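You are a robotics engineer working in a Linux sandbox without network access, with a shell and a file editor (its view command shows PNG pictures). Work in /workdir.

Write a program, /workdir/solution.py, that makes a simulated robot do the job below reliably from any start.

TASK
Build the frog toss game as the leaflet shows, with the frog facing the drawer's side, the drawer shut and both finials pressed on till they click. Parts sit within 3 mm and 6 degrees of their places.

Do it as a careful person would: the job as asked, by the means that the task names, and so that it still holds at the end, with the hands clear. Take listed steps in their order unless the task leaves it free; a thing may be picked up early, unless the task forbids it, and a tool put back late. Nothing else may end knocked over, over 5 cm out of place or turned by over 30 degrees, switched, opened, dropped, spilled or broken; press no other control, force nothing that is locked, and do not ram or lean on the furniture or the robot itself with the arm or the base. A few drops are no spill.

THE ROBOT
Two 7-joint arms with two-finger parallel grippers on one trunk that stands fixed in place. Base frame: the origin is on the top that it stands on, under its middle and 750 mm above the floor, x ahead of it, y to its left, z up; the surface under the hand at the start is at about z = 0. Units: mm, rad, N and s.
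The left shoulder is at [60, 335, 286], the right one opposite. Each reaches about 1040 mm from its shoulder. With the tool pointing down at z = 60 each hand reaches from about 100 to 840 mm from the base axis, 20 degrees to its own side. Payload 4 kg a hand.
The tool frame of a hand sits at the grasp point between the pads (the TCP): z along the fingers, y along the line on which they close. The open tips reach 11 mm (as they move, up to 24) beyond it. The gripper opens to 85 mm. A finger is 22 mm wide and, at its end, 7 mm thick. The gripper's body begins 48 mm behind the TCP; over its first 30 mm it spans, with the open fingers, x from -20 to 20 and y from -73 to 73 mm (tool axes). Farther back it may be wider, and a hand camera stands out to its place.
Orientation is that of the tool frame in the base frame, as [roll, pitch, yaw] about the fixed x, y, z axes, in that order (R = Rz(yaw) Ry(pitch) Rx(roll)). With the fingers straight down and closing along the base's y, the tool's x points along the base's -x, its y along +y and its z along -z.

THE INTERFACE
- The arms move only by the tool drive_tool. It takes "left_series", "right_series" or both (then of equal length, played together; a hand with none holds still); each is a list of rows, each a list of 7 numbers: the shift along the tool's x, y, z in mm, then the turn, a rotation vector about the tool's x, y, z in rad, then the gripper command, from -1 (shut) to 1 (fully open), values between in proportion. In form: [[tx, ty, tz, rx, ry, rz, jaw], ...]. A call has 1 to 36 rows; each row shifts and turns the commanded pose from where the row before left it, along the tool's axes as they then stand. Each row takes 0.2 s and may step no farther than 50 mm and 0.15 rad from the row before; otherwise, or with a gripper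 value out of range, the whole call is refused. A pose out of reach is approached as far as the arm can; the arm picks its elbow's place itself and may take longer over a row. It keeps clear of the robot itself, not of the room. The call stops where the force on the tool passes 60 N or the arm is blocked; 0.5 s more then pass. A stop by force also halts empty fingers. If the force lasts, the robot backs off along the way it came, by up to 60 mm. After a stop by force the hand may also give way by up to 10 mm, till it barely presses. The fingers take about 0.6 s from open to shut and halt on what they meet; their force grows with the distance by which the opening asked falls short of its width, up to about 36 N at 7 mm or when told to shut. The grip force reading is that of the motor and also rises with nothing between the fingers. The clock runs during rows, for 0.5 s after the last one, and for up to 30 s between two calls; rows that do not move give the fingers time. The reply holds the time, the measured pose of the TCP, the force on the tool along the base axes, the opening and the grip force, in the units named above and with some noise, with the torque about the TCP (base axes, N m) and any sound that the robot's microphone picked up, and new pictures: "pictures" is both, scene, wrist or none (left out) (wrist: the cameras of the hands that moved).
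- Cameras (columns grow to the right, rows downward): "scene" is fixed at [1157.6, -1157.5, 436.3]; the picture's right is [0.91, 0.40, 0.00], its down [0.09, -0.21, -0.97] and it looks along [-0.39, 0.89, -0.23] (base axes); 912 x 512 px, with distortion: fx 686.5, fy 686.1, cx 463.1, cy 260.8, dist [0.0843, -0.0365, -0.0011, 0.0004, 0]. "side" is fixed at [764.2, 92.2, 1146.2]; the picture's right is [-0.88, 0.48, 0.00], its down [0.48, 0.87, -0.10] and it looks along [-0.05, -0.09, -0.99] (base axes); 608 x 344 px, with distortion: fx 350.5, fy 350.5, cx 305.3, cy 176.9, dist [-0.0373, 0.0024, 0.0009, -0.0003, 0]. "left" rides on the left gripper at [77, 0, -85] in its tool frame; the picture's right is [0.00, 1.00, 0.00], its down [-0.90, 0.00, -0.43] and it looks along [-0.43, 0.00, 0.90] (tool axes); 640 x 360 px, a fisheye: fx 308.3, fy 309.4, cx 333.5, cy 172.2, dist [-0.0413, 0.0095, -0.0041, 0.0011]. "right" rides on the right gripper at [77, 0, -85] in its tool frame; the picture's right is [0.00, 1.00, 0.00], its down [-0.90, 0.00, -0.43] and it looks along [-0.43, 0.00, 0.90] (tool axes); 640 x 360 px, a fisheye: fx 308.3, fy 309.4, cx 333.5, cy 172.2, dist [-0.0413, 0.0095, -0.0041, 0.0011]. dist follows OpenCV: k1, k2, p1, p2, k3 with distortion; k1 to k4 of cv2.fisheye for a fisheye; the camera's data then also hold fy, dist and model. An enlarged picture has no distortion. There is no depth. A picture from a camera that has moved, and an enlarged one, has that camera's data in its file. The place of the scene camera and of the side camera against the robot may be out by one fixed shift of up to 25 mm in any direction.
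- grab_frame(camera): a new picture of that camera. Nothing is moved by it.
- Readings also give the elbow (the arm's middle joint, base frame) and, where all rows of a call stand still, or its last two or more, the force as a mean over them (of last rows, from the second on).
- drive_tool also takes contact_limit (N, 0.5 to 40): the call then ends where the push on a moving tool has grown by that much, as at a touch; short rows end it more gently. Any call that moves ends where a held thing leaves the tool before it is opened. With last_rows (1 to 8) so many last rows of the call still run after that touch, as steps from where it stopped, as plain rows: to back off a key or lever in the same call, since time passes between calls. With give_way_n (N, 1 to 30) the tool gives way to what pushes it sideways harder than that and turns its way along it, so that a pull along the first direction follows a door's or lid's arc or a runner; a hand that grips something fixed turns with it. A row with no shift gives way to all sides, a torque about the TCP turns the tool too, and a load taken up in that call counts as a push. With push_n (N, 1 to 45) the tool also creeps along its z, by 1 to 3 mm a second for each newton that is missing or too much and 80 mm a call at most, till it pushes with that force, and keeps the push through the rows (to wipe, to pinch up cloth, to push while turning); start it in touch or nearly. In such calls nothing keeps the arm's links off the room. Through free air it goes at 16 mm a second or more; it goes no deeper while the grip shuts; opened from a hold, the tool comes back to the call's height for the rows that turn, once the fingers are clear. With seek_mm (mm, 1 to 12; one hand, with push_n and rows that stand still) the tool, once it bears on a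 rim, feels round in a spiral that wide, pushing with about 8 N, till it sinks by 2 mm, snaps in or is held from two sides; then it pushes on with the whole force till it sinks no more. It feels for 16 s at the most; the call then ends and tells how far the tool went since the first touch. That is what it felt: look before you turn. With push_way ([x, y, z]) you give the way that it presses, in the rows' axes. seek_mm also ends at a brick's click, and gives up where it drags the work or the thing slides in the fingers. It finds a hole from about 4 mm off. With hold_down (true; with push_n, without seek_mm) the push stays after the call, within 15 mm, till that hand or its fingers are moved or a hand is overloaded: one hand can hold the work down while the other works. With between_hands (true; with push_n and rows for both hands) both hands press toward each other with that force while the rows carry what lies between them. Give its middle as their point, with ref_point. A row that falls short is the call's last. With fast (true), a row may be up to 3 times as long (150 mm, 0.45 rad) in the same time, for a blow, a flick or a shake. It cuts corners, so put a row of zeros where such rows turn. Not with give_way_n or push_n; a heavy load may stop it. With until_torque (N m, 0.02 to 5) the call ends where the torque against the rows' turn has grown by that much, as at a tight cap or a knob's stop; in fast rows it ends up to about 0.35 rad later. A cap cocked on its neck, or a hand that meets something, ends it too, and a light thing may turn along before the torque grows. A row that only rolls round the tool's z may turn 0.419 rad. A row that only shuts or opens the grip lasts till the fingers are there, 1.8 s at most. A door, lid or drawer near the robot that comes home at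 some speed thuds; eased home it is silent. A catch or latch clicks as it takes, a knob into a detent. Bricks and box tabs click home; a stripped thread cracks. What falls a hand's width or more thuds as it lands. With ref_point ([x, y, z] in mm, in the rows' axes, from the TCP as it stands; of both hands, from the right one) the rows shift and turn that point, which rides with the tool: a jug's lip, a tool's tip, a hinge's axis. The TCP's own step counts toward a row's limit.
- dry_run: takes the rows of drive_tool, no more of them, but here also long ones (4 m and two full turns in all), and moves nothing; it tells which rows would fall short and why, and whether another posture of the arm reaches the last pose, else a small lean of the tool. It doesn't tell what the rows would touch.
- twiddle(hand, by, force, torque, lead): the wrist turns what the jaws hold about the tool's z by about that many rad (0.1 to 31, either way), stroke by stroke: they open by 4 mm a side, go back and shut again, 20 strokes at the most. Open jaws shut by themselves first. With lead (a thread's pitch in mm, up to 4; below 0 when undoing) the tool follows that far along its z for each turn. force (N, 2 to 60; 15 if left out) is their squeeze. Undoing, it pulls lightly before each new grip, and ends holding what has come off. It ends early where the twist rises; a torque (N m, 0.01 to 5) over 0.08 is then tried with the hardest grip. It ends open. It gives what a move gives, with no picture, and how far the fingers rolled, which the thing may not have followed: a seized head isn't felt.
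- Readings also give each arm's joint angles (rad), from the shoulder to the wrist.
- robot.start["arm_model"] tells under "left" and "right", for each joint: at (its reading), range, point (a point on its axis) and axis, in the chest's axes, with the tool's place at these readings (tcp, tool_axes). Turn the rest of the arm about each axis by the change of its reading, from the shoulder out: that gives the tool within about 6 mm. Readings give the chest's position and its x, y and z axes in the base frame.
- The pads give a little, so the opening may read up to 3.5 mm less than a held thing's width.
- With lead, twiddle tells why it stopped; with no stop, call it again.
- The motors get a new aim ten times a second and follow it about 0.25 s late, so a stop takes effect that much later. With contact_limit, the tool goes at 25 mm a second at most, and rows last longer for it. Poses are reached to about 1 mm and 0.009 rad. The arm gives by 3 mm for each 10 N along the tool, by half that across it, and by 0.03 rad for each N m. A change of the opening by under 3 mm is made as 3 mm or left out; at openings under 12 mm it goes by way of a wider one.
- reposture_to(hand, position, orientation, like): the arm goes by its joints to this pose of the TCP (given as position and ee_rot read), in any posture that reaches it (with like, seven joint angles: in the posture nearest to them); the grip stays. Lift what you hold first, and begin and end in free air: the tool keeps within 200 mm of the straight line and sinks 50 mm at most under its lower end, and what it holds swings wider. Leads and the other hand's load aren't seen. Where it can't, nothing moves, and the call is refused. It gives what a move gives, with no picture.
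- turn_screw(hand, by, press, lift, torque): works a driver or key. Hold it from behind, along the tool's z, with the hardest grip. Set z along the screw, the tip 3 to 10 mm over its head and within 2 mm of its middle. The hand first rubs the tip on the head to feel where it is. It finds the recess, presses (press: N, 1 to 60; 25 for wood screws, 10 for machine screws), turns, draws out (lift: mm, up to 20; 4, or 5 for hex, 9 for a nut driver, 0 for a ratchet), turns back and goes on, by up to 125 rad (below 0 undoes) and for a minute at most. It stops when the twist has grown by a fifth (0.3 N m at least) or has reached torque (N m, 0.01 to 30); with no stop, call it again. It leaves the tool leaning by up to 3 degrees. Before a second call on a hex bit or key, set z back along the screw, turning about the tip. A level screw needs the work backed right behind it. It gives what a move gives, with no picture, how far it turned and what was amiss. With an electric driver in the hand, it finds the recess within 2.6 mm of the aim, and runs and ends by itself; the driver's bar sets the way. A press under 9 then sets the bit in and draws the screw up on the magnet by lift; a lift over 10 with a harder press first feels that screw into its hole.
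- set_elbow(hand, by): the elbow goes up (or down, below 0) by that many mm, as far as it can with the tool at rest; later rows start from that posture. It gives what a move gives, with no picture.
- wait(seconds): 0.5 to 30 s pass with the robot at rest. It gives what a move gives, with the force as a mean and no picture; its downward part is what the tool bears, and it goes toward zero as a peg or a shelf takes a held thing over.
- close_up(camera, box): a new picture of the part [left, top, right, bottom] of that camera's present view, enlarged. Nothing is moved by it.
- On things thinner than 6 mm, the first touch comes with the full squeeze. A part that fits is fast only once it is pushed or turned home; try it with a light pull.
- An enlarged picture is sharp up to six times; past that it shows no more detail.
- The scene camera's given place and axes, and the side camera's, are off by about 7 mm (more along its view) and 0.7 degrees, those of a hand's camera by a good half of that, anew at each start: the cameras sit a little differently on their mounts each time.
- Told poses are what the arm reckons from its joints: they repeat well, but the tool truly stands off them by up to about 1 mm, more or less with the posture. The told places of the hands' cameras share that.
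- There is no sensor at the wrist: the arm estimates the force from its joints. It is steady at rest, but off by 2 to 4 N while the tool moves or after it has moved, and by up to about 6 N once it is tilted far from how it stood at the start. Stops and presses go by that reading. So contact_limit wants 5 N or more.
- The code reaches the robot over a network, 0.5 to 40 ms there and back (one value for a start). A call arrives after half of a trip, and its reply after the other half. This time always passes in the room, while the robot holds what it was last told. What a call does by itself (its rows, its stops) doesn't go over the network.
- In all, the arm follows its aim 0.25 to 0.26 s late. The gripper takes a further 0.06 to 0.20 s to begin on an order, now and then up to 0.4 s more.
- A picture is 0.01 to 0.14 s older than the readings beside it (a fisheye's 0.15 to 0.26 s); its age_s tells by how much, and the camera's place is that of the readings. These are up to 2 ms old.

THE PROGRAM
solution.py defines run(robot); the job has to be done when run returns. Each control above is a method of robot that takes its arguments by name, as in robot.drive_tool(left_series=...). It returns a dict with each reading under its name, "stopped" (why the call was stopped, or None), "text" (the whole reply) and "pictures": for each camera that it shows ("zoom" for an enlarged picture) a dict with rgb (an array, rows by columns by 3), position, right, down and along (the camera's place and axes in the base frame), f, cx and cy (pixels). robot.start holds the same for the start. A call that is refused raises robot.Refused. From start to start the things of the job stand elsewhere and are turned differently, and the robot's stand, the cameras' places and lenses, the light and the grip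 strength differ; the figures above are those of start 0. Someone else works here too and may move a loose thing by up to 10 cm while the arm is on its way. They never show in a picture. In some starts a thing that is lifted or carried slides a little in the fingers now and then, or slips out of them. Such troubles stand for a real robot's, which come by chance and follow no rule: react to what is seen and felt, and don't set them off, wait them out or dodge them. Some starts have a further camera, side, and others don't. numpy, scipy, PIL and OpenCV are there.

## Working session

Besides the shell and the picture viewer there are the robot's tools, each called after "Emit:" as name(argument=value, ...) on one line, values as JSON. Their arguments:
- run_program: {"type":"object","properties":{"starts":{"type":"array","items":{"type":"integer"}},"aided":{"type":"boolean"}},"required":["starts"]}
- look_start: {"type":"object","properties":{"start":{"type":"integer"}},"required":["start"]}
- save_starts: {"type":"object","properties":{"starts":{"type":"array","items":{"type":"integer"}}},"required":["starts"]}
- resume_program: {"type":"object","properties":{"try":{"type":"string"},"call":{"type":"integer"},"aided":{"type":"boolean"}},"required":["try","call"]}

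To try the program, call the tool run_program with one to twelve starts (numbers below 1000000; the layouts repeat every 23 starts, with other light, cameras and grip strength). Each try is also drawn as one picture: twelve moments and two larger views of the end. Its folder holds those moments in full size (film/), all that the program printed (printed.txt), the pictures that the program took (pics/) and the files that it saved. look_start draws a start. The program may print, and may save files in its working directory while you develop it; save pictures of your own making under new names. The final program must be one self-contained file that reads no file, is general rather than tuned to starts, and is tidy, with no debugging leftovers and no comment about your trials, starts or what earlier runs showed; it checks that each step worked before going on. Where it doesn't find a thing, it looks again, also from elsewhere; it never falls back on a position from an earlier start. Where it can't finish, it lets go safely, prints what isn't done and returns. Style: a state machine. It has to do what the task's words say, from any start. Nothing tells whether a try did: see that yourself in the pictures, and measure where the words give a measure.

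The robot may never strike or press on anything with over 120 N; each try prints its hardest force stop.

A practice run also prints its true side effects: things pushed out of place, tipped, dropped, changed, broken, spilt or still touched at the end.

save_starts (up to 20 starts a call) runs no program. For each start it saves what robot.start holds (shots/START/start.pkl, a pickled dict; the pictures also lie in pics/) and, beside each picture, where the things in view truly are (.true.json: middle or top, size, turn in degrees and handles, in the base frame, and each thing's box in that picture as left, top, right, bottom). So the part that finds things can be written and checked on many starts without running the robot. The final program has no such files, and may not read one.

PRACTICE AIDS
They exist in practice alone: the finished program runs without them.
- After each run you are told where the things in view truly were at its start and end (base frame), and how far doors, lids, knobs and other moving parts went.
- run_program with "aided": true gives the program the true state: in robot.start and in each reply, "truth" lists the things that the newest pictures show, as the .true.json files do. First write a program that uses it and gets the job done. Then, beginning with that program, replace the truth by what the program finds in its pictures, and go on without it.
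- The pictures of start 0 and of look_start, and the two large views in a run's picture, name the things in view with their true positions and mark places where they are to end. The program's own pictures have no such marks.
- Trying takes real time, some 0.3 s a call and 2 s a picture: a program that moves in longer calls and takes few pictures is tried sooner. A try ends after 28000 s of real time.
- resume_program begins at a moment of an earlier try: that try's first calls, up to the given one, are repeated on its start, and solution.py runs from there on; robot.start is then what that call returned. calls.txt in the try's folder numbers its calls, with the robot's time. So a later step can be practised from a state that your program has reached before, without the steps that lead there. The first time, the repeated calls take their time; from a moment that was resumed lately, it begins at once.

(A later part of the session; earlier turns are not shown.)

```bash
cd /workdir && cat src/70_scene.py
```

```text
# --------------------------------------------------------------------------------------
# The scene: what is known of the things, and the moving and looking that keep it up to date
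# --------------------------------------------------------------------------------------

# Places of the left hand (x, y, z, heading); the right hand's are their mirror images
READY, PARKED = (420, 300, 390, 25), (450, 480, 340, 140)
SURVEY = ((340, 450, 385, 35), (590, 450, 360, 35), (540, 190, 365, 90), (560, 220, 365, 165), (430, 430, 385, 250))


class Setback(Exception):
    """Something didn't go as planned."""


def overhead(side, x, y, z, degrees):
    return moved(turn(EZ, degrees * side) @ DOWN, (x, y * side, z))


def novelty(views, point):
    """Rates lines of sight by how much they differ from those of earlier views."""
    earlier = np.array([unit(point - view.T[:3, 3]) for view in views]).reshape(-1, 3)
    return lambda sights: np.degrees(np.arccos((sights @ earlier.T).max(1, initial=0.57).clip(max=1))) / 7


class Scene:
    """The two arms and the things on the table."""

    def __init__(self, robot):
        self.robot, self.arms = robot, [Arm(robot, "left", 1), Arm(robot, "right", -1)]
        self.table = self.cabinet = None
        self.fixtures, self.loose, self.lumps = [], [], []
        self.built = {}     # the parts that are built in, each with a joint for its pose in the cabinet's frame

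    @property
    def things(self):
        return ([self.cabinet] if self.cabinet else []) + list(self.built) + self.fixtures + self.loose

    @property
    def obstacles(self):
        return self.things + [lump.body for lump in self.lumps]

    @property
    def scenery(self):
        return ([self.table] if self.table else []) + self.things

    def missing(self, name):
        return KINDS[name][1] - sum(part.name == name for part in self.things)

    def build_in(self, part, T):
        self.loose.remove(part)
        self.built[part] = Joint(inv(self.cabinet.T) @ T, *PLAY.get(part.name, (0.3, 0.4)))

    def take_out(self, part):
        del self.built[part]
        self.loose.append(part)

    def other(self, arm):
        return self.arms[arm is self.arms[0]]

    # ---- moving ----

    def space(self, arm, also=()):
        return Space(arm, self.other(arm), self.obstacles + list(also))

    def travel(self, arm, legs):
        if legs and not arm.follow([T for leg in legs for T in leg.steps()] + [legs[-1].B] * 2):
            raise Setback(f"the {arm.name} arm was stopped on its way: {arm.stopped}")
        arm.resettle()

    def go(self, arm, goal):
        """Takes a hand to a pose by a clear way; the other hand makes room if it has to."""
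        other = self.other(arm)
        crowded = np.linalg.norm(other.T[:2, 3] - goal[:2, 3]) < 260 and not other.load
        legs = None if crowded else self.space(arm).route(goal)
        if legs is None:
            self.park(other)
            legs = self.space(arm).route(goal)
        if legs is None:
            raise Setback(f"the {arm.name} hand has no clear way")
        self.travel(arm, legs)

    def park(self, arm):
        self.travel(arm, self.space(arm).route(overhead(arm.side, *PARKED)))

    def get_ready(self):
        """Takes both hands up over the table, with the elbows raised."""
        for arm in sorted(self.arms, key=lambda arm: -arm.T[2, 3]):
            ready = overhead(arm.side, *READY)
            if self.cabinet:
                self.go(arm, ready)
            else:
                self.travel(arm, [Leg(arm.aim, ready)])
            if arm.joints[1] < 0:
                arm.reposture()

    # ---- looking ----

    def view(self, arm, point=None, size=None, wobble=None):
        """A view from where the hand is: enlarged round a point, or all of it. None if the point is out of view."""
        picture = arm.zoom(point, size) if size else self.robot.grab_frame(camera=arm.name)["pictures"][arm.name]
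        return picture and arm.view(picture, wobble, [self.other(arm)])

    def find_vantage(self, arm, points, hidden_by, worth, distances, elevations, also=()):
        """The legs of a way to where the hand's camera sees the points well, or None."""
        space = self.space(arm, also)
        poses, sights, seconds = space.vantages(points.mean(0), distances, elevations)
        costs, best, least, shares = seconds - worth(sights), None, np.inf, {}
        for k in np.argsort(costs)[:900]:
            if costs[k] >= least - 0.5:
                break
            eye = tuple(np.rint((poses[k] @ arm.camera)[:3, 3]))
            if eye not in shares:
                shares[eye] = space.seen_share(poses[k], points, hidden_by)
            cost = costs[k] + 14 * max(0.9 - shares[eye], 0)
            if shares[eye] > 0.3 and cost < least - 0.5 and space.clear(poses[k], 25):
                legs = space.route(poses[k])
                if legs is not None:
                    best, least = legs, cost
        return best

    def look_round(self, point, size, count, views=(), body=None, distances=(230, 290), elevations=(42, 55, 70), arms=None):
        """Adds to some views of a point till there are so many, each from another side."""
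        views, hidden_by = list(views), [b for b in self.obstacles if b is not body]
        for arm in arms or sorted(self.arms, key=lambda arm: (arm.load is not None, -arm.side * point[1])):
            if len(views) < count and np.linalg.norm(self.other(arm).T[:2, 3] - point[:2]) < 330:
                self.park(self.other(arm))
            while len(views) < count:
                legs = self.find_vantage(arm, point + corners(9, 9, 6), hidden_by, novelty(views, point), distances, elevations)
                self.travel(arm, legs)
                view = legs is not None and self.view(arm, point, size)
                if not view:
                    break
                views.append(view)
        return views

    def overview(self):
        """Views of the whole table, taken by both hands at once."""
        self.get_ready()
        views = []
        for stop in SURVEY:
            ways = [self.space(arm).leg(arm.aim, overhead(arm.side, *stop)).steps() for arm in self.arms]
            ways = [way + [way[-1]] * (max(map(len, ways)) + 3 - len(way)) for way in ways]
            reply = self.robot.drive_tool(pictures="wrist", **{f"{arm.name}_series": arm.rows(way)
                                                               for arm, way in zip(self.arms, ways)})
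            if not all([arm.arrived(reply, way) for arm, way in zip(self.arms, ways)]):
                raise Setback("an arm was stopped while it looked over the table")
            views += [arm.view(reply["pictures"][arm.name], None, [self.other(arm)]) for arm in self.arms]
        return views

    def measure(self, views, reaches, targets=(), joints=(), spreads=((2, 2, 0.1), (0.01, 0.01, 1)), **options):
        """Fits the cabinet with all that is built in, and further targets. Gives each body's share of edges found."""
        base = Joint(self.cabinet.T, *spreads)
        targets = [*targets, (self.cabinet, [base])] + [(part, [base, seat]) for part, seat in self.built.items()]
        joints = [*joints, base, *self.built.values(), *{view.wobble: None for view in views}]
        shares = fit(views, targets, joints, self.scenery, reaches, **options)
        return {body: share for (body, _), share in zip(targets, shares)}

    # ---- finding ----

    def survey(self):
        """Looks over the table and finds all that it can."""
        views = self.overview()
        self.lumps = []
        self.locate_cabinet(views)
        if not self.table:
            self.table = find_table(top_view([Backdrop(view, [self.cabinet]) for view in views], GREEN, 0))
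            self.locate_drawer(views)
            self.locate_fixtures(views)
            self.calibrate(views)
        self.confirm_parts(views)
        self.locate_drawer(views)
        self.find_parts(views, np.array([150, -750, 2]), np.array([950, 750, 75]))

    def locate_cabinet(self, views):
        if self.cabinet and self.measure(views, (8, 4, 2), spreads=FLAT)[self.cabinet] > 0.55:
            return
        cabinet, share = find_cabinet(views)
        log("cabinet", show(cabinet.T), round(share, 2))  # dev
        if share < 0.4:
            raise Setback("the cabinet wasn't found")
        self.cabinet = self.cabinet or cabinet
        self.cabinet.T = cabinet.T
        self.measure(views, (3, 2), spreads=FLAT)

    def locate_drawer(self, views):
        if self.missing("drawer"):
            drawer, share = find_drawer(views, [Backdrop(view, self.things) for view in views], self.scenery)
            log("drawer", show(drawer.T), round(share, 2))  # dev
            self.loose += [drawer] * (share > 0.5)

    def locate_fixtures(self, views):
        """Finds the trays and the leaflet, and supposes the large parts in their holders."""
        backdrops = [Backdrop(view, self.things) for view in views]
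        green = bare_table(backdrops, self.table)
        for name in HOLDERS:
            tray, share = find_tray(views, backdrops, name, green, self.scenery)
            log(name, show(tray.T), round(share, 2))  # dev
            self.fixtures.append(tray)
        backdrops = [Backdrop(view, self.things) for view in views]
        self.fixtures.append(find_leaflet(views, backdrops, bare_table(backdrops, self.table), self.scenery)[0])
        self.loose += [part for name in KINDS if name not in SMALL_PARTS for part in self.in_holders(name)]

    def in_holders(self, name):
        return [Body(SHAPES[name], tray.T @ T, name) for tray in self.fixtures
                for kind, T in HOLDERS.get(tray.name, ()) if kind == name]

    def calibrate(self, views):
        """Works out how the cameras sit on their mounts, from close views of the cabinet as well."""
        point = apply(self.cabinet.T, (0, 0, DECK))
        for arm in self.arms:
            views = views + self.look_round(point, 330, 2, (), self.cabinet, (330,), (50, 65), [arm])
        trays = [(tray, [Joint(tray.T, *FLAT)]) for tray in self.fixtures if tray.name in HOLDERS]
        wood_tray, (joint,) = trays[-1]
        held = [(part, [joint, inv(wood_tray.T) @ part.T]) for part in self.loose if KINDS[part.name][0] in (RED, WHITE)]
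        joints = [chain[0] for _, chain in trays] + [arm.mount for arm in self.arms]
        shares = self.measure(views, (3, 2), trays + held, joints, FLAT, most=100)
        log("calibrated", np.array(list(shares.values())), *[off(arm.mount) for arm in self.arms])  # dev

    def confirm_parts(self, views):
        """Forgets the loose parts that the views don't show where they are thought to be."""
        for part in [p for p in self.loose if all(p is not arm.load for arm in self.arms)]:
            others = [body for body in self.scenery if body is not part]
            found, share = settle(views, part.name, [part.T], (1.5, 2), others, (3, 2))
            log("confirm", part.name, np.array(apart(found.T, part.T)), round(share, 2))  # dev
            if share < 0.45:
                self.loose.remove(part)
            elif part.name not in SMALL_PARTS:
                part.T = found.T

    def wanted(self, colour):
        return [name for name, kind in KINDS.items() if kind[0] == colour and self.missing(name)]

    def lumps_in(self, views, colours, low, high):
        backdrops = [Backdrop(view, self.scenery) for view in views]
        return [lump for colour in colours for lump in find_lumps(backdrops, colour, self.things, self.table, low, high)]

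    def find_parts(self, views, low, high):
        """Finds the missing parts that lie within a box. What it can't make out stays an obstacle."""
        waiting = self.lumps_in(views, [colour for colour in (BRASS, RED) if self.wanted(colour)], low, high)
        self.lumps = [lump for lump in self.lumps if ((lump.middle < low) | (lump.middle > high)).any()] + waiting
        log("lumps", [(l.colour, l.middle.round(), len(l.points)) for l in waiting])  # dev
        for _ in range(16):
            waiting = [lump for lump in waiting if self.wanted(lump.colour)]
            if not waiting:
                break
            lump = max(waiting, key=lambda lump: (lump.colour, len(lump.points)))
            waiting.remove(lump)
            close = self.identify(lump, views)
            if close:
                rest = self.lumps_in(close + views, [lump.colour], lump.points.min(0) - 4, lump.points.max(0) + 5)
                self.lumps = [other for other in self.lumps if other is not lump] + rest
                waiting += rest
        self.lumps = [lump for lump in self.lumps if self.wanted(lump.colour)]

    def identify(self, lump, wide):
        """Looks at a lump till it knows a part in it. Gives the close views if it does."""
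        views = []
        for count in (3, 5):
            views = self.look_round(lump.middle, max(130, lump.size + 45), count, views, lump.body)
            hull = Hull(lump, views + wide, self.scenery)
            for name in self.wanted(lump.colour) if len(views) > 1 else ():
                guesses = hull.poses(name, 10) + [part.T for part in self.in_holders(name)
                                                  if np.linalg.norm(part.middle - lump.middle) < 25]
                part, share = recognise(views, name, guesses, self.scenery) if guesses else (None, 0)
                log("identify", lump.middle.round(), len(views), name, len(guesses), round(share, 2), part and show(part.T))  # dev
                if share > GOOD_FIT:
                    snap("found", views[:2], [part], self.scenery)  # dev
                    self.loose.append(part)
                    return views
            if not hull.filled.any():
                break
        return None

    def search(self, point):
        """Looks for the missing parts round a point."""
        point = np.r_[point[:2], 30]
        views = self.look_round(point + 50 * EZ, None, 5, (), self.cabinet, (260, 330), (50, 62, 75))
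        self.locate_drawer(views)
        self.find_parts(views, point - (170, 170, 28), point + (170, 170, 110))

    def look_again(self, part, guesses=()):
        """Looks where a part should be. Tells whether it is there; if not, it is forgotten."""
        views = self.look_round(part.middle, 2 * part.shape.radius + 70, 3, (), part)
        self.loose.remove(part)
        near = settle(views, part.name, [part.T], (6, 20), self.scenery, (9, 6))[0].T
        found, share = recognise(views, part.name, [near, part.T, *guesses], self.scenery)
        log("look again", part.name, round(share, 2), found and np.array(apart(found.T, part.T)))  # dev
        if share > (GOOD_FIT if part.name in SMALL_PARTS else 0.55):
            part.T = found.T
            self.loose.append(part)
        return part in self.loose
```

```bash
cd /workdir && cat src/80_builder.py
```

```text
# --------------------------------------------------------------------------------------
# The state machine. Each state does one thing, checks it, and gives the next state.
# --------------------------------------------------------------------------------------

MOST_SETBACKS = 10      # for one step of the leaflet
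DRAWER_LEFT_OUT = 60.0  # the hand sets the drawer in this far from home, then pushes it shut
FINIAL_PUSH = 18.0      # N; under a harder push the finial would slide in the fingers
SEEN = 0.5              # a thing is where it is expected if this share of its edges is found


def held_chain(name, grip, point):
    """A chain for a held part's pose in the tool's frame. Flat pads leave a flat part few ways to move."""
    if name in ("frog", "finial"):
        return [Joint(grip @ shift(*point), 3, (8, 8, 8 if name == "frog" else 0.01)), shift(*-point)]
    return loose(grip, apply(grip, point), (3, 0.8, 3), (0.7, 5, 0.7))


class Builder:

    def __init__(self, robot):
        self.robot, self.scene, self.steps = robot, Scene(robot), leaflet_steps()
        self.plan = self.origin = self.hold = self.last_seen = None
        self.barred, self.cabinet_way, self.cabinet_moves, self.watching = [], None, 0, False

    def run(self):
        state = self.survey
        while state:
            log("STATE", state.__name__, self.step and self.step.name)  # dev
            checkpoint(self, state)  # dev
            try:
                state = state()
            except (Setback, self.robot.Refused) as trouble:
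                state = self.after(trouble, self.recover)

    @property
    def step(self):
        """The first step of the leaflet that isn't done."""
        return next((step for step in self.steps if not step.done), None)

    @property
    def arm(self):
        return self.plan.arm

    def after(self, trouble, state):
        """Notes a setback; gives the state that deals with it, unless there were too many."""
        step = self.step or self.steps[-1]
        step.setbacks += 1
        print(f"{step.name}: {trouble}")
        log("SETBACK", trouble)  # dev
        return state if step.setbacks <= MOST_SETBACKS else self.give_up if step.setbacks <= MOST_SETBACKS + 2 else None

    def seat(self, step):
        """The step's place, as it is in the base frame now."""
        return (step.base.part if step.base else self.scene.cabinet).T @ step.place

    def way(self, step):
        return self.scene.cabinet.T[:3, :3] @ step.way

    def goal(self, step):
        """Where the hand is to leave the step's part."""
        return self.seat(step) @ shift(0, -DRAWER_LEFT_OUT, 1.5) if step.name == "drawer" else self.seat(step)

    def seated(self, part):
        """The pose that the part has if it sits in the step's place."""
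        if part.name in ("drawer", "wheel"):
            return part.T
        return min((self.seat(self.step) @ symmetry for symmetry in KINDS[part.name][2]), key=lambda T: apart(T, part.T)[1])

    def tool_before_entry(self, gap, lift=0.0):
        """The tool's pose with the held part lined up, this far from entering its place."""
        step = self.step
        depth = step.depth - DRAWER_LEFT_OUT * (step.name == "drawer")
        part = moved(self.goal(step) @ self.plan.symmetry, lift * EZ - self.way(step) * (depth + gap))
        return part @ inv(self.arm.grip)

    # ---- finding and planning ----

    def survey(self):
        self.scene.survey()
        return self.choose

    def choose(self):
        """Decides what is to be done next."""
        step = self.step
        if any(arm.load for arm in self.scene.arms):
            return self.check_grip
        if not step:
            return self.finish
        if step.part:
            return self.shut_drawer if step.name == "drawer" else self.press_finial
        parts = [part for part in self.scene.loose if part.name == step.name]
        if not parts:
            return self.search
        for part in parts:
            if step.takes(part, self.goal(step)):
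                self.scene.build_in(part, self.seated(part))
                return self.accept(part)
        return self.make_room if step.name == "drawer" else self.plan_step

    def search(self):
        """Looks for a missing part: where it was last seen, then all over the table."""
        scene, name = self.scene, self.step.name
        spots = [] if self.last_seen is None else [self.last_seen]
        spots += [None] + [body.middle for body in [scene.cabinet] + scene.fixtures[:2]]
        for spot in spots:
            scene.survey() if spot is None else scene.search(spot)
            if any(part.name == name for part in scene.loose):
                return self.choose
        self.step.setbacks += 3
        return self.after("it wasn't found", self.choose)

    def make_room(self):
        """Sees to it that the cabinet stands where the drawer can go in and the hands can work."""
        scene, cabinet = self.scene, self.scene.cabinet
        others = [body for body in scene.obstacles if body is not cabinet]
        for place, in_the_way in cabinet_places(cabinet, scene.table, others, 12 + 25 * self.cabinet_moves)[::3]:
            log("place", show(place), [b.name for b in in_the_way])  # dev
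            if in_the_way:
                lane = Body(Shape([box(150, (-300, 115), (0, 50), UNKNOWN)], 1e3), place)
                self.plan = self.plan_rest(in_the_way[:1], [], [lane])
            elif apart(place, cabinet.T)[0] < 0.5 and apart(place, cabinet.T)[1] < 0.5:
                return self.plan_step
            else:
                self.plan, self.cabinet_way = cabinet_plan(scene.arms, cabinet, place, others) or (None, None)
            if self.plan:
                return self.approach
        return self.plan_step

    def plan_rest(self, parts, goals, also=()):
        """A plan to put one of the parts down on a free spot, the better to take it to a goal from there."""
        scene = self.scene
        for part in parts:
            spots = free_spots(scene.table, [b for b in scene.obstacles if b is not part] + list(also), part.middle, 3)
            targets = rest_targets(scene.arms, part, spots, goals)
            plan = best_plan(scene.arms, [part], targets, scene.obstacles, 30 * EZ, False, self.barred)
            if plan:
                return plan
        return None

    def plan_step(self):
        """Chooses the part, the hand and the grasp."""
        scene, step = self.scene, self.step
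        parts = [part for part in scene.loose if part.name == step.name]
        goals = [self.goal(step) @ symmetry for symmetry in KINDS[step.name][2]]
        came_from = -self.way(step) * (min(step.depth, 100) + 10)
        self.plan = best_plan(scene.arms, parts, [(goal, 0) for goal in goals], scene.obstacles, came_from, True, self.barred)
        if self.plan:
            self.plan.symmetry = inv(self.goal(step)) @ self.plan.target
        else:
            self.plan = self.plan_rest(parts, goals[::len(goals) // 8 + 1])
        return self.approach if self.plan else self.after("no grasp was found", self.survey)

    # ---- taking a part ----

    def approach(self):
        """Takes the open hand in front of the part, and looks whether it is still there."""
        scene, plan, arm, part = self.scene, self.plan, self.arm, self.plan.part
        arm.opening, self.watching, self.last_seen = plan.opening, False, part.middle
        scene.go(arm, as_gripped(part) @ plan.tool @ shift(z=-STANDOFF))
        view = scene.view(arm, apply(part.T, plan.point), min(2 * part.shape.radius + 60, 200))
        others = [body for body in scene.scenery if body is not part]
        spreads = ((3, 3, 0.1), (0.02, 0.02, 2)) if part is scene.cabinet else ((3, 3, 0.8), (1.5, 1.5, 4))
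        found, share = settle([view], part.name, [part.T], spreads, others, (4, 2, 1))
        log("standoff", part.name, round(share, 2), found.middle - part.middle, round(apart(found.T, part.T)[1], 1))  # dev
        snap("standoff", [view], [found], others)  # dev
        if share < SEEN:
            self.barred.append((arm.side, part.T @ plan.tool))
            return self.after(f"the {part.name} isn't where it was", self.look_again)
        part.T = found.T
        return self.grasp

    def look_again(self):
        if self.plan.part is self.scene.cabinet:
            return self.survey
        seat = self.goal(self.step) @ self.plan.symmetry
        near_seat = self.plan.final and np.linalg.norm(seat[:3, 3] - self.plan.part.T[:3, 3]) < 30
        if not self.scene.look_again(self.plan.part, [seat] * int(near_seat)):
            self.scene.search(self.last_seen)
        return self.choose

    def grasp(self):
        plan, arm, part = self.plan, self.arm, self.plan.part
        tool = as_gripped(part) @ plan.tool
        arm.straight(tool @ shift(z=20 - STANDOFF))
        reached = arm.creep(tool, 4.0, 10)
        if reached:
            arm.set_opening(0)
        log("grasp", reached, arm.width, plan.width, (inv(tool) @ arm.T)[:3, 3], arm.force)  # dev
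        if not reached or not plan.width - 5.5 < arm.width < plan.width + 4:
            self.barred.append((arm.side, tool))
            self.let_go(plan.opening)
            return self.after(f"the fingers missed the {part.name}", self.look_again)
        part.T = self.origin = as_gripped(part)
        arm.load, arm.grip, arm.held_width = part, inv(tool) @ part.T, arm.width
        arm.clicked, self.hold = False, held_chain(part.name, arm.grip, plan.point)
        return self.shift_cabinet if part is self.scene.cabinet else self.lift

    def let_go(self, opening):
        """Opens the fingers and draws them back."""
        arm = self.arm
        arm.load = None
        arm.set_opening(opening)
        arm.creep(arm.aim @ shift(z=-25), 5.0, 15)
        arm.straight(arm.aim @ shift(z=25 - STANDOFF), rest=2)
        arm.resettle()

    def lift(self):
        arm = self.arm
        if not arm.creep(moved(arm.aim, 40 * EZ), 4.0, 25):
            raise Setback(f"the {arm.load.name} didn't come up: {arm.stopped}")
        return self.check_grip

    def measure_grip(self, watched):
        """Fits the held part in its own hand's camera and, if that watches, in the other hand's."""
        scene, arm, part = self.scene, self.arm, self.arm.load
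        point, size = part.middle + 12 * self.way(self.step), 2 * part.shape.radius + 75
        wobble = Joint(np.eye(4), 0.6, 0.08)
        views = [scene.view(arm, point, size, wobble) or scene.view(arm, wobble=wobble)]
        if watched:
            views += filter(None, [scene.view(scene.other(arm), point, size, Joint(np.eye(4), 1.0, 0.15))])
        chain, joint, results = [arm.T, wobble] + self.hold, self.hold[0], []
        before = joint.T
        for degrees, reaches in ((0, (3, 1.5, 1)), (0, (9, 6, 3, 1.5, 1)), (-15, (7, 4, 2, 1)), (15, (7, 4, 2, 1))):
            joint.T = before @ turn(before[1, :3], degrees)
            results.append((fit(views, [(part, chain)], [joint], scene.scenery, reaches)[0], joint.T))
            if results[-1][0] > GOOD_FIT:
                break
        share, joint.T = max(results, key=lambda result: result[0])
        shares = scene.measure(views, (3, 1.5, 1, 1), [(part, chain)], [joint]) if watched else {part: share}
        part.T = chain_pose(chain)[0]
        arm.grip = inv(arm.T) @ part.T
        log("grip", part.name, len(views), np.array([r[0] for r in results]), np.array(list(shares.values())), off(joint), "wob", *[off(v.wobble)[:3] for v in views], "aim", (arm.T - arm.aim)[:3, 3])  # dev
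        snap("grip", views, [part] + ([scene.cabinet] + list(scene.built)) * watched, scene.scenery)  # dev
        return shares

    def check_grip(self):
        arm = self.arm
        if arm.width < min(arm.held_width - 1.5, 4):
            return self.dropped
        self.measure_grip(False)
        return self.carry if self.plan.final else self.put_down

    def dropped(self):
        arm = self.arm
        self.last_seen = arm.load.middle
        self.scene.loose.remove(arm.load)
        arm.load = None
        arm.set_opening(OPEN)
        self.scene.search(self.last_seen)
        return self.after(f"the {self.plan.part.name} slipped out of the fingers", self.choose)

    # ---- putting down ----

    def shift_cabinet(self):
        arm, cabinet = self.arm, self.scene.cabinet
        self.cabinet_moves += 1
        stops = [arm.aim] + [T @ inv(arm.grip) for T in self.cabinet_way]
        legs = [Leg(A, B) for A, B in zip(stops, stops[1:])]
        arm.follow([T for leg in legs for T in leg.steps(0.4)])
        log("carried", arm.force, arm.width, (arm.T - arm.aim)[:3, 3])  # dev
        down = moved(arm.aim, (self.origin @ inv(arm.grip) - arm.aim)[2, 3] * EZ)
        arm.straight(moved(down, 10 * EZ), 0.4)
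        arm.creep(down, 2.0, 30)
        log("set down", arm.force, arm.width, (arm.T - arm.aim)[:3, 3])  # dev
        cabinet.T = shift(*cabinet.T[:2, 3]) @ turn(EZ, heading(cabinet.T))
        self.let_go(self.plan.release)
        views = self.scene.look_round(apply(cabinet.T, (0, 0, DECK)), 330, 2, (), cabinet, (330,), (50, 65), [arm])
        before = cabinet.T  # dev
        self.scene.locate_cabinet(views)
        log("cabinet now", show(cabinet.T), np.array(apart(before, cabinet.T)))  # dev
        return self.choose

    def put_down(self):
        """Lowers the held part to its rest, lets go and looks how it has come to lie."""
        part = self.plan.part
        self.lower(self.plan.target)
        part.rests.append(self.plan.target[2, :3])
        self.step.regrasps += 1
        return self.look_again if self.step.regrasps < 4 else self.after(f"the {part.name} is hard to turn over", self.look_again)

    def lower(self, target):
        arm = self.arm
        tool = target @ inv(arm.grip)
        self.scene.go(arm, moved(tool, 30 * EZ))
        arm.creep(moved(tool, -0.5 * EZ), 2.5, 7)
        log("lowered", (arm.T - tool)[:3, 3], arm.force)  # dev
        self.last_seen = arm.load.middle
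        self.let_go(self.plan.release)

    # ---- building a part in ----

    def carry(self):
        """Takes the part over its place, and the other hand to where it can watch."""
        scene, arm, part = self.scene, self.arm, self.plan.part
        scene.go(arm, self.tool_before_entry(22, 15 * (part.name == "drawer")))
        self.watch()
        return self.line_up

    def watch(self):
        scene, arm, part, step = self.scene, self.arm, self.plan.part, self.step
        seated = self.tool_before_entry(-step.depth + DRAWER_LEFT_OUT * (step.name == "drawer"))
        passing = [Body(arm.gripper.shape, T) for T in (seated, between(arm.aim, seated, 0.5), seated @ shift(z=-STANDOFF))]
        points = apply(self.tool_before_entry(6) @ arm.grip, leading_corners(part.name))
        points = np.vstack([points, points + 10 * self.way(step) + 5 * EZ, part.middle])
        hidden_by = [body for body in scene.obstacles if body is not part]
        closing, far = arm.T[:3, 1], 170 + 1.2 * part.shape.radius

        def worth(sights):
            return -14 * np.abs(np.abs(sights @ closing) - 0.72) + 8 * sights[:, 2]

        legs = scene.find_vantage(scene.other(arm), points, hidden_by, worth, (far, far + 60, far + 130), (20, 30, 42), passing)
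        scene.travel(scene.other(arm), legs)
        self.watching = legs is not None
        log("watch", legs and unit(points.mean(0) - (scene.other(arm).T @ arm.camera)[:3, 3]), closing)  # dev

    def line_up(self):
        """Measures the part against its place and corrects, till it is right in front of it."""
        arm, part = self.arm, self.plan.part
        for _ in range(4):
            shares = self.measure_grip(True)
            if shares[self.scene.cabinet] < 0.35:
                return self.after("the cabinet isn't where it was", self.survey)
            if shares[part] < 0.35:
                return self.after(f"the {part.name} isn't seen in the hand", self.check_grip)
            tool = self.tool_before_entry(6)
            mm, degrees = apart(tool @ arm.grip, part.T)
            log("line up", (tool @ arm.grip - part.T)[:3, 3], round(degrees, 2))  # dev
            if mm < 2.5 and degrees < 1.5:
                return self.insert
            if not arm.creep(tool, 4.0, 12, rest=2):
                return self.back_off
        return self.insert

    def insert(self):
        arm, part, step = self.arm, self.plan.part, self.step
        depth = step.depth - DRAWER_LEFT_OUT * (step.name == "drawer")
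        arm.creep(self.tool_before_entry(2), 2.0, 12)
        log("entry", (arm.T - arm.aim)[:3, 3], arm.force)  # dev
        if arm.creep(self.tool_before_entry(-min(depth + 1, 10)), 1.5, 12) and depth >= 9:
            log("entered", (arm.T - arm.aim)[:3, 3], arm.force)  # dev
            arm.creep(self.tool_before_entry(-depth - 1), 3.0, 12)
        log("inserted", (arm.T - self.tool_before_entry(-depth))[:3, 3], arm.force)  # dev
        if step.name == "finial" and arm.clicked:
            return self.release
        self.measure_grip(True)
        short = (self.goal(step) - part.T)[:3, 3] @ self.way(step)
        log("short", round(short, 2), (inv(self.goal(step) @ self.plan.symmetry) @ part.T)[:3, 3], round(misfit(part.name, part.T, self.goal(step))[1], 2))  # dev
        if short > {"drawer": 15, "finial": depth - 2}.get(step.name, 2.5):
            return self.back_off
        return self.push_finial if step.name == "finial" else self.release

    def back_off(self):
        arm = self.arm
        arm.creep(moved(arm.aim, self.way(self.step) * ((self.tool_before_entry(10) - arm.T)[:3, 3] @ self.way(self.step))), 3.0, 25, rest=2)
        arm.resettle()
        return self.after(f"the {self.plan.part.name} didn't go in", self.line_up)

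    def push_finial(self):
        """Pushes the finial on as hard as the fingers' hold allows."""
        self.arm.press(FINIAL_PUSH)
        log("push", self.arm.force, self.arm.T[:3, 3], self.arm.width)  # dev
        return self.release

    def release(self):
        """Lets go of the part, and looks whether it sits in its place."""
        scene, step, part = self.scene, self.step, self.plan.part
        self.let_go(self.plan.release)
        self.last_seen, step.clicked = part.middle, part.name == "finial" and self.arm.clicked
        scene.build_in(part, self.seated(part))
        if self.look_at(part) > SEEN and step.takes(part, self.goal(step)) or step.clicked:
            return self.accept(part)
        scene.take_out(part)
        return self.after(f"the {part.name} doesn't sit in its place", self.look_again)

    def accept(self, part):
        step = self.step
        step.part, self.barred = part, []
        step.done = step.name != "drawer" and (step.name != "finial" or step.clicked)
        return self.choose

    def look_at(self, part):
        """Measures a built-in part from where the hands are. Gives the share of its edges found."""
        scene = self.scene
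        views = [scene.view(arm, part.middle, 2 * part.shape.radius + 75, Joint(np.eye(4), 1.0, 0.15)) for arm in scene.arms]
        views = [view for view in views if view]
        share = scene.measure(views, (4, 2, 1))[part]
        log("check", part.name, len(views), round(share, 2), (inv(self.seat(self.step)) @ part.T)[:3, 3], np.array(misfit(part.name, part.T, self.seat(self.step))))  # dev
        snap("check", views, [part, scene.cabinet], scene.scenery)  # dev
        return share

    def shut_fingers_at(self, options):
        """Takes the shut fingers of a hand to the easiest of some poses; each option lists the poses it has to reach."""
        costs = {(arm, k): awkwardness(arm.side, np.array(poses), 0).max() + 1.5 * (arm is not self.arm)
                 + apart(arm.T, poses[0])[1] / 90 + room(arm.side, poses[0], 0, self.scene.obstacles)[1]
                 for arm in self.scene.arms for k, poses in enumerate(options)}
        arm, k = min(costs, key=costs.get)
        if not np.isfinite(costs[arm, k]):
            raise Setback("no hand can get there")
        arm.opening = 0
        self.scene.go(arm, options[k][0] @ shift(z=-STANDOFF))
        if not arm.creep(options[k][0], 5.0, 12):
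            raise Setback("something is in the fingers' way")
        return arm, options[k]

    def shut_drawer(self):
        """Pushes the knob with the side of the shut fingers."""
        step, drawer, way = self.step, self.step.part, self.way(self.step)
        tools = [shift(0, -42, 22) @ turn(EX, lean) @ shift(z=12) @ turn(EZ, degrees) @ DOWN
                 for degrees in (-90, 90) for lean in (0, 12)]
        arm, (_, home) = self.shut_fingers_at([(drawer.T @ shift(y=-10) @ tool, self.seat(step) @ tool) for tool in tools])
        arm.creep(moved(home, -8 * way), 4.0, 15)
        arm.creep(moved(home, 3 * way), 1.5, 25)
        log("shut", (arm.T - home)[:3, 3], arm.force)  # dev
        self.scene.built[drawer].reset(step.place @ shift(y=min((arm.T - home)[:3, 3] @ way, 0)))
        arm.straight(moved(arm.aim, -12 * way))
        arm.straight(arm.aim @ shift(z=-STANDOFF), rest=2)
        arm.resettle()
        step.done = self.look_at(drawer) > SEEN and misfit("drawer", drawer.T, self.seat(step))[0] < 1.8
        return self.choose if step.done else self.after("the drawer isn't shut", self.choose)

    def press_finial(self):
        """Presses on the finial's top with the shut fingers till it clicks."""
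        step, finial = self.step, self.step.part
        top = self.seat(step) @ shift(z=finial.shape.high[2] + finger_tip(0) + 10)
        arm, _ = self.shut_fingers_at([(top @ turn(EZ, degrees) @ turn(axis, lean) @ DOWN,) for degrees in range(0, 360, 30)
                                       for axis, lean in ((EY, 0), (EY, -8), (EY, 8))])
        arm.clicked = False
        arm.creep(moved(arm.aim, -11 * EZ), 2.0, 8)
        for force in (30, 45):
            if not arm.clicked:
                arm.press(force)
                log("press", force, arm.force, arm.T[:3, 3] - top[:3, 3], arm.width)  # dev
        arm.straight(moved(arm.aim, STANDOFF * EZ), rest=2)
        arm.resettle()
        share = self.look_at(finial)
        step.done = arm.clicked or (step.setbacks > 0 and share > SEEN and misfit("finial", finial.T, self.seat(step))[0] < 1)
        return self.choose if step.done else self.after("the finial didn't click", self.choose)

    # ---- trouble, and the end ----

    def recover(self):
        for arm in self.scene.arms:
            if arm.T[2, 3] < 200:
                arm.creep(moved(arm.T, 40 * EZ), 5.0, 20, rest=2)
            arm.resettle()
            if arm.load:
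                return self.check_grip
        return self.survey

    def give_up(self):
        """Puts what the hand holds back where it came from."""
        if self.plan and self.arm.load:
            self.lower(self.origin)
        return self.finish

    def finish(self):
        for arm in self.scene.arms:
            self.scene.park(arm)
        undone = [step.name for step in self.steps if not step.done]
        print("Not done: " + ", ".join(undone) if undone else "The game is built.")


def run(robot):
    robot = Spy(robot)  # dev
    Builder(robot).run()
```

```bash
cd /workdir && cat src/30_vision.py
```

```text
# --------------------------------------------------------------------------------------
# Pictures, and the matching of shapes to their edges
# --------------------------------------------------------------------------------------

def ramp(x, zero, one):
    return np.clip((x - zero) / (one - zero), 0, 1)


def colour_table():
    """For 64 levels of red, green and blue: how well they match each colour. 0.5 is "may be"."""
    r, g, b = np.meshgrid(*[np.arange(2, 256, 4, dtype=np.float32)] * 3, indexing="ij")
    reddish, bluish, light = np.log((r + 8) / (g + 8)), np.log((b + 8) / (g + 8)), np.maximum(np.maximum(r, g), b)
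    hue = reddish + 0.42 * bluish
    dim, glare = 0.5 * ramp(light, 45, 22), 0.5 * ramp(r, 165, 215) * ramp(reddish, -0.2, -0.1)
    warm = ramp(reddish, -0.08, 0.0) * ramp(hue, 0.42, 0.25)
    table = np.ones(r.shape + (10,), np.float32)
    table[..., GREEN] = ramp(reddish, -0.03, -0.11) * ramp(bluish, 0.1, 0.02) * ramp(bluish, -0.48, -0.33) * (1 - 2 * glare)
    table[..., BROWN] = warm * ramp(bluish, -0.46, -0.32) * ramp(hue, 0.25, 0.15) * ramp(light, 175, 135)
    table[..., BRASS] = np.maximum(ramp(bluish, -0.3, -0.62) * ramp(hue, 0.3, 0.15), np.maximum(dim, glare))
    table[..., WOOD] = np.maximum(warm * ramp(bluish, -0.2, -0.34) * ramp(bluish, -1.15, -0.8) * ramp(light, 40, 75), glare)
    table[..., RED] = np.maximum(ramp(hue, 0.2, 0.42), 0.6 * dim)
    table[..., WHITE] = ramp(reddish, -0.11, -0.05) * ramp(reddish, 0.3, 0.18) * ramp(bluish, -0.55, -0.36) * ramp(light, 85, 140)
    table[..., BLUE] = ramp(reddish, -0.06, -0.2) * ramp(bluish, 0.0, 0.1)
    table[..., WALNUT] = np.maximum(ramp(reddish, -0.05, 0.05) * ramp(light, 150, 110), 2 * dim)
    table[..., DARK] = np.maximum(ramp(light, 110, 60), 0.5)
    return table


COLOUR_TABLE = colour_table()
CONFUSABLE = np.eye(10, dtype=bool)     # [a, b]: a thing of colour b may look like colour a
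CONFUSABLE[:, UNKNOWN] = True
CONFUSABLE[BRASS, [WOOD, WALNUT, DARK]] = CONFUSABLE[WOOD, [BRASS, WHITE, WALNUT]] = True
CONFUSABLE[WHITE, [WOOD, BROWN]] = CONFUSABLE[WALNUT, [BROWN, WOOD, BRASS, RED, DARK]] = True
CONFUSABLE[BROWN, [WALNUT, WOOD, WHITE, DARK]] = CONFUSABLE[RED, WALNUT] = True


def matches(rgb, colour):
    level = rgb.astype(np.uint8) >> 2
    return COLOUR_TABLE[level[..., 0], level[..., 1], level[..., 2], colour]


class Lens:
    """The projection of a camera or of an enlarged picture."""

    def __init__(self, picture):
        self.f = np.array([picture["f"], picture.get("fy", picture["f"])])
        self.centre = np.array([picture["cx"], picture["cy"]])
        self.model, self.k = picture.get("model"), picture.get("dist")
        self.size = np.array(picture["rgb"].shape[1::-1])

    def project(self, points):
        x, z, k = points[..., :2], points[..., 2:], self.k
        if self.model == "fisheye":
            r = np.linalg.norm(x, axis=-1, keepdims=True) + 1e-9
            t = np.arctan2(r, z)
            x = x / r * t * (1 + k[0] * t ** 2 + k[1] * t ** 4 + k[2] * t ** 6 + k[3] * t ** 8)
            return np.where(t < 0.97, x * self.f + self.centre, -1e4)
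        return np.where(z > 1, np.clip(x / np.maximum(z, 1) * self.f + self.centre, -1e4, 1e4), -1e4)

    def rays(self, pixels):
        x, k = (pixels - self.centre) / self.f, self.k
        if self.model != "fisheye":
            return unit(np.concatenate([x, np.ones_like(x[..., :1])], -1))
        r = t = np.linalg.norm(x, axis=-1, keepdims=True)
        for _ in range(4):
            t = r / (1 + k[0] * t ** 2 + k[1] * t ** 4 + k[2] * t ** 6 + k[3] * t ** 8)
        return np.concatenate([unit(x) * np.sin(t), np.cos(t)], -1)

    def inside(self, pixels, margin=2):
        return ((pixels >= margin) & (pixels <= self.size - 1 - margin)).all(-1)


def told_pose(picture):
    axes = np.array([picture["right"], picture["down"], picture["along"]], float).T
    return pose(Rotation.from_matrix(axes).as_matrix(), picture["position"])


class Joint:
    """A pose that a fit may adjust: along and about its own axes, within the given spreads."""

    def __init__(self, T, spread_mm, spread_degrees):
        self.reset(T)
        self.spread = np.r_[np.broadcast_to(spread_mm, 3), np.radians(np.broadcast_to(spread_degrees, 3))]

    def reset(self, T):
        self.T, self.rest = T.copy(), T.copy()

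    @property
    def offset(self):
        change = inv(self.rest) @ self.T
        return np.r_[change[:3, 3], rotvec(change)]

    def adjust(self, step):
        self.T = self.T @ pose(rotation(step[3:]), step[:3])


def chain_pose(chain):
    """Multiplies a chain of joints and fixed poses; also gives each joint's own pose in the base frame."""
    T, joints = np.eye(4), []
    for link in chain:
        T = T @ (link.T if isinstance(link, Joint) else link)
        if isinstance(link, Joint):
            joints.append((link, T))
    return T, joints


class View:
    """A picture, the chain of poses that leads to its camera, and the robot's own parts in it."""

    def __init__(self, picture, chain, robot_parts=()):
        self.lens, self.rgb, self.chain = Lens(picture), picture["rgb"], chain
        self.robot_parts = list(robot_parts)
        self.smooth = cv2.GaussianBlur(self.rgb, (0, 0), 0.8)

    @property
    def T(self):
        return chain_pose(self.chain)[0]

    def project(self, points):
        return self.lens.project(apply(inv(self.T), points))

    def sample(self, pixels, image=None):
        image = self.smooth if image is None else image
        grid = pixels.reshape(len(pixels), -1, 2).astype(np.float32)
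        values = cv2.remap(image, grid, None, cv2.INTER_LINEAR, borderMode=cv2.BORDER_REPLICATE)
        return values.reshape(pixels.shape[:-1] + image.shape[2:]).astype(np.float32)


class Edges:
    """The edges of a body that one view should show, and where the picture has edges near them."""

    STEPS = 41

    def __init__(self, view, body, chain, others, reach, most=260, outline_only=False):
        self.view, self.chain, self.count = view, chain, 0
        camera, shape, T = view.T, body.shape, chain_pose(chain)[0]
        eye = apply(inv(T), camera[:3, 3])
        facing = (shape.faces * (eye - shape.marks)[:, None]).sum(-1) > 0
        index = np.flatnonzero(np.where(shape.sharp, facing.any(1), facing[:, 0] != facing[:, 1]))
        index = index[view.lens.inside(view.project(apply(T, shape.marks[index])), 4)]
        index = index[np.linspace(0, len(index) - 1, min(len(index), 3 * most)).astype(int)]
        if not len(index):
            return
        to = apply(T, shape.marks[index]) - camera[:3, 3]
        depth, ray = np.linalg.norm(to, axis=1), unit(to)
        along = shape.tangents[index] @ T[:3, :3].T
        across = np.cross(along, ray)
        upright = np.linalg.norm(across, axis=1) > 0.25
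        across = unit(across)
        pixel = depth / view.lens.f[0]
        aside = np.maximum(0.45, 1.2 * pixel)[:, None] * across
        scene = [Body(shape, T)] + [b for b in others if b is not body] + view.robot_parts
        hits = cast(camera[:3, 3], unit(np.vstack([to, to - aside, to + aside])), scene)
        distance, which, colour, normal = (h.reshape(3, len(index), *h.shape[1:]) for h in hits)
        own = which[1:] == 0
        outline = own[0] != own[1]
        crease = own.all(0) & (((normal[1] * normal[2]).sum(1) < 0.6) | (colour[1] != colour[2])
                               | (np.abs(distance[1] - distance[2]) > 6 + 8 * pixel))
        covered = (~own & (distance[1:] < depth - 1)).any(0)
        wanted = outline | (crease & ((colour[1] != colour[2]) | (not outline_only)))
        keep = np.flatnonzero(upright & wanted & ~covered & (distance[0] > depth - 0.6))
        keep = keep[np.linspace(0, len(keep) - 1, min(len(keep), most)).astype(int)]
        if len(keep) < 4:
            return
        self.count, self.index, self.marks = len(keep), index[keep], shape.marks[index[keep]]
        self.depth, self.pixel, self.colours = depth[keep], pixel[keep], colour[1:, keep]
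        self.own, self.across = own[:, keep], across[keep] @ camera[:3, :3]
        self.search(to[keep] @ camera[:3, :3], along[keep] @ camera[:3, :3], reach)

    def search(self, points, along, reach):
        """Finds the three best edges on a line across each point."""
        step = np.maximum(2 * reach / (self.STEPS - 1), 0.6 * self.pixel)
        t = (np.arange(self.STEPS) - self.STEPS // 2) * step[:, None]
        line = points[:, None] + t[..., None] * self.across[:, None]
        strip = np.maximum(self.pixel, step / 2)[:, None, None] * along[:, None]
        pixels = [self.view.lens.project(line + k * strip) for k in (-1.2, 0, 1.2)]
        rgb = sum(self.view.sample(p) for p in pixels) / 3
        change = rgb[:, 2:] - rgb[:, :-2]
        tint = change - change.mean(-1, keepdims=True)
        strength = np.sqrt((change ** 2).mean(-1) + 3 * (tint ** 2).mean(-1))
        strength *= self.view.lens.inside(pixels[1])[:, 1:-1]
        a, b, c = strength[:, :-2], strength[:, 1:-1], strength[:, 2:]
        place = t[:, 2:-2] + step[:, None] * np.clip((a - c) / (2 * (a - 2 * b + c) - 1e-9), -0.5, 0.5)
        contrast = b / (25 + rgb[:, 2:-2].mean(-1))
        worth = np.where((b > a) & (b >= c), contrast ** 2 / (contrast ** 2 + 0.06 ** 2), 0) * self.plausible(rgb)
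        worth *= np.sqrt(contrast / (contrast.max(1, keepdims=True) + 1e-9))
        worth *= np.abs(place) < reach + 2 * step[:, None]
        best = np.argsort(-worth, axis=1)[:, :3]
        self.places, self.worth = np.take_along_axis(place, best, 1), np.take_along_axis(worth, best, 1)

    def plausible(self, rgb):
        """For each place on the lines: whether the colours on its two sides are as expected."""
        index, result = np.arange(2, self.STEPS - 2), 1.0
        for side, step in enumerate((-3, 3)):
            own, here, there = self.own[side, :, None], self.colours[side, :, None], self.colours[1 - side, :, None]
            match = matches(rgb[:, np.clip(index + step, 0, self.STEPS - 1)], np.where(own, here, there))
            alike = CONFUSABLE[there, here] | (there == DARK)
            result = result * np.where(own, 0.15 + 0.85 * ramp(match, 0, 0.5), 1 - 0.8 * ramp(match, 0.5, 1) * ~alike)
        return result

    def measure(self, tolerance):
        """For each point: its place in the base frame, how far it is off its edge, and a weight."""
        camera = self.view.T
        points = apply(chain_pose(self.chain)[0], self.marks)
        local = apply(inv(camera), points)
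        now = (local * self.across).sum(1) * self.depth / np.linalg.norm(local, axis=1)
        off = now[:, None] - self.places
        pull = self.worth * np.exp(-0.5 * (off / np.maximum(tolerance, 0.8 * self.pixel)[:, None]) ** 2)
        total = pull.sum(1)
        return points, self.across @ camera[:3, :3].T, (pull * off).sum(1) / (total + 1e-9), total / (total + 0.15)


def normal_equations(edge_sets, joints, tolerance):
    """Rows and right-hand side of the least-squares step for the joints."""
    column = {id(j): 6 * k for k, j in enumerate(joints)}
    rows, offs = [], []
    for edges in edge_sets:
        points, across, off, weight = edges.measure(tolerance)
        J = np.zeros((edges.count, 6 * len(joints)))
        for sign, chain in ((1, edges.chain), (-1, edges.view.chain)):
            for joint, T in chain_pose(chain)[1]:
                if id(joint) in column:
                    k = column[id(joint)]
                    J[:, k:k + 3] += sign * across @ T[:3, :3]
                    J[:, k + 3:k + 6] += sign * np.cross(points - T[:3, 3], across) @ T[:3, :3]
        noise = np.hypot(0.5 * tolerance + 0.1, 0.7 * edges.pixel) * np.sqrt(1 + edges.count / 60)
        scale = np.sqrt(weight) / noise
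        rows.append(J * scale[:, None])
        offs.append(off * scale)
    rows.append(np.diag(np.concatenate([1 / j.spread for j in joints])))
    offs.append(np.concatenate([j.offset / j.spread for j in joints]))
    return np.vstack(rows), np.concatenate(offs)


def fit(views, targets, joints, others=(), reaches=(4.0, 2.0, 1.0), **options):
    """Adjusts the joints till the targets' edges lie on those in the pictures.

    Each target is a body and the chain that gives its pose. Returns, for each target, the share of
    its expected edges that were found.
    """
    edge_sets = []
    for reach in reaches:
        scene = [b for b, _ in targets] + [b for b in others if all(b is not t for t, _ in targets)]
        for body, chain in targets:
            body.T = chain_pose(chain)[0]
        edge_sets = [Edges(view, body, chain, scene, reach, **options) for view in views for body, chain in targets]
        edge_sets = [e for e in edge_sets if e.count]
        for tolerance in np.array([0.7, 0.5, 0.35, 0.25, 0.25]) * reach:
            if joints:
                J, off = normal_equations(edge_sets, joints, tolerance)
                step = np.linalg.solve(J.T @ J, -J.T @ off)
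                for k, joint in enumerate(joints):
                    joint.adjust(step[6 * k:6 * k + 6])
    shares = []
    for body, chain in targets:
        body.T = chain_pose(chain)[0]
        found = np.concatenate([np.zeros(3)] + [e.measure(0.4)[3] for e in edge_sets if e.chain is chain])
        shares.append(float(found.mean()) / 0.87)
    return shares
```

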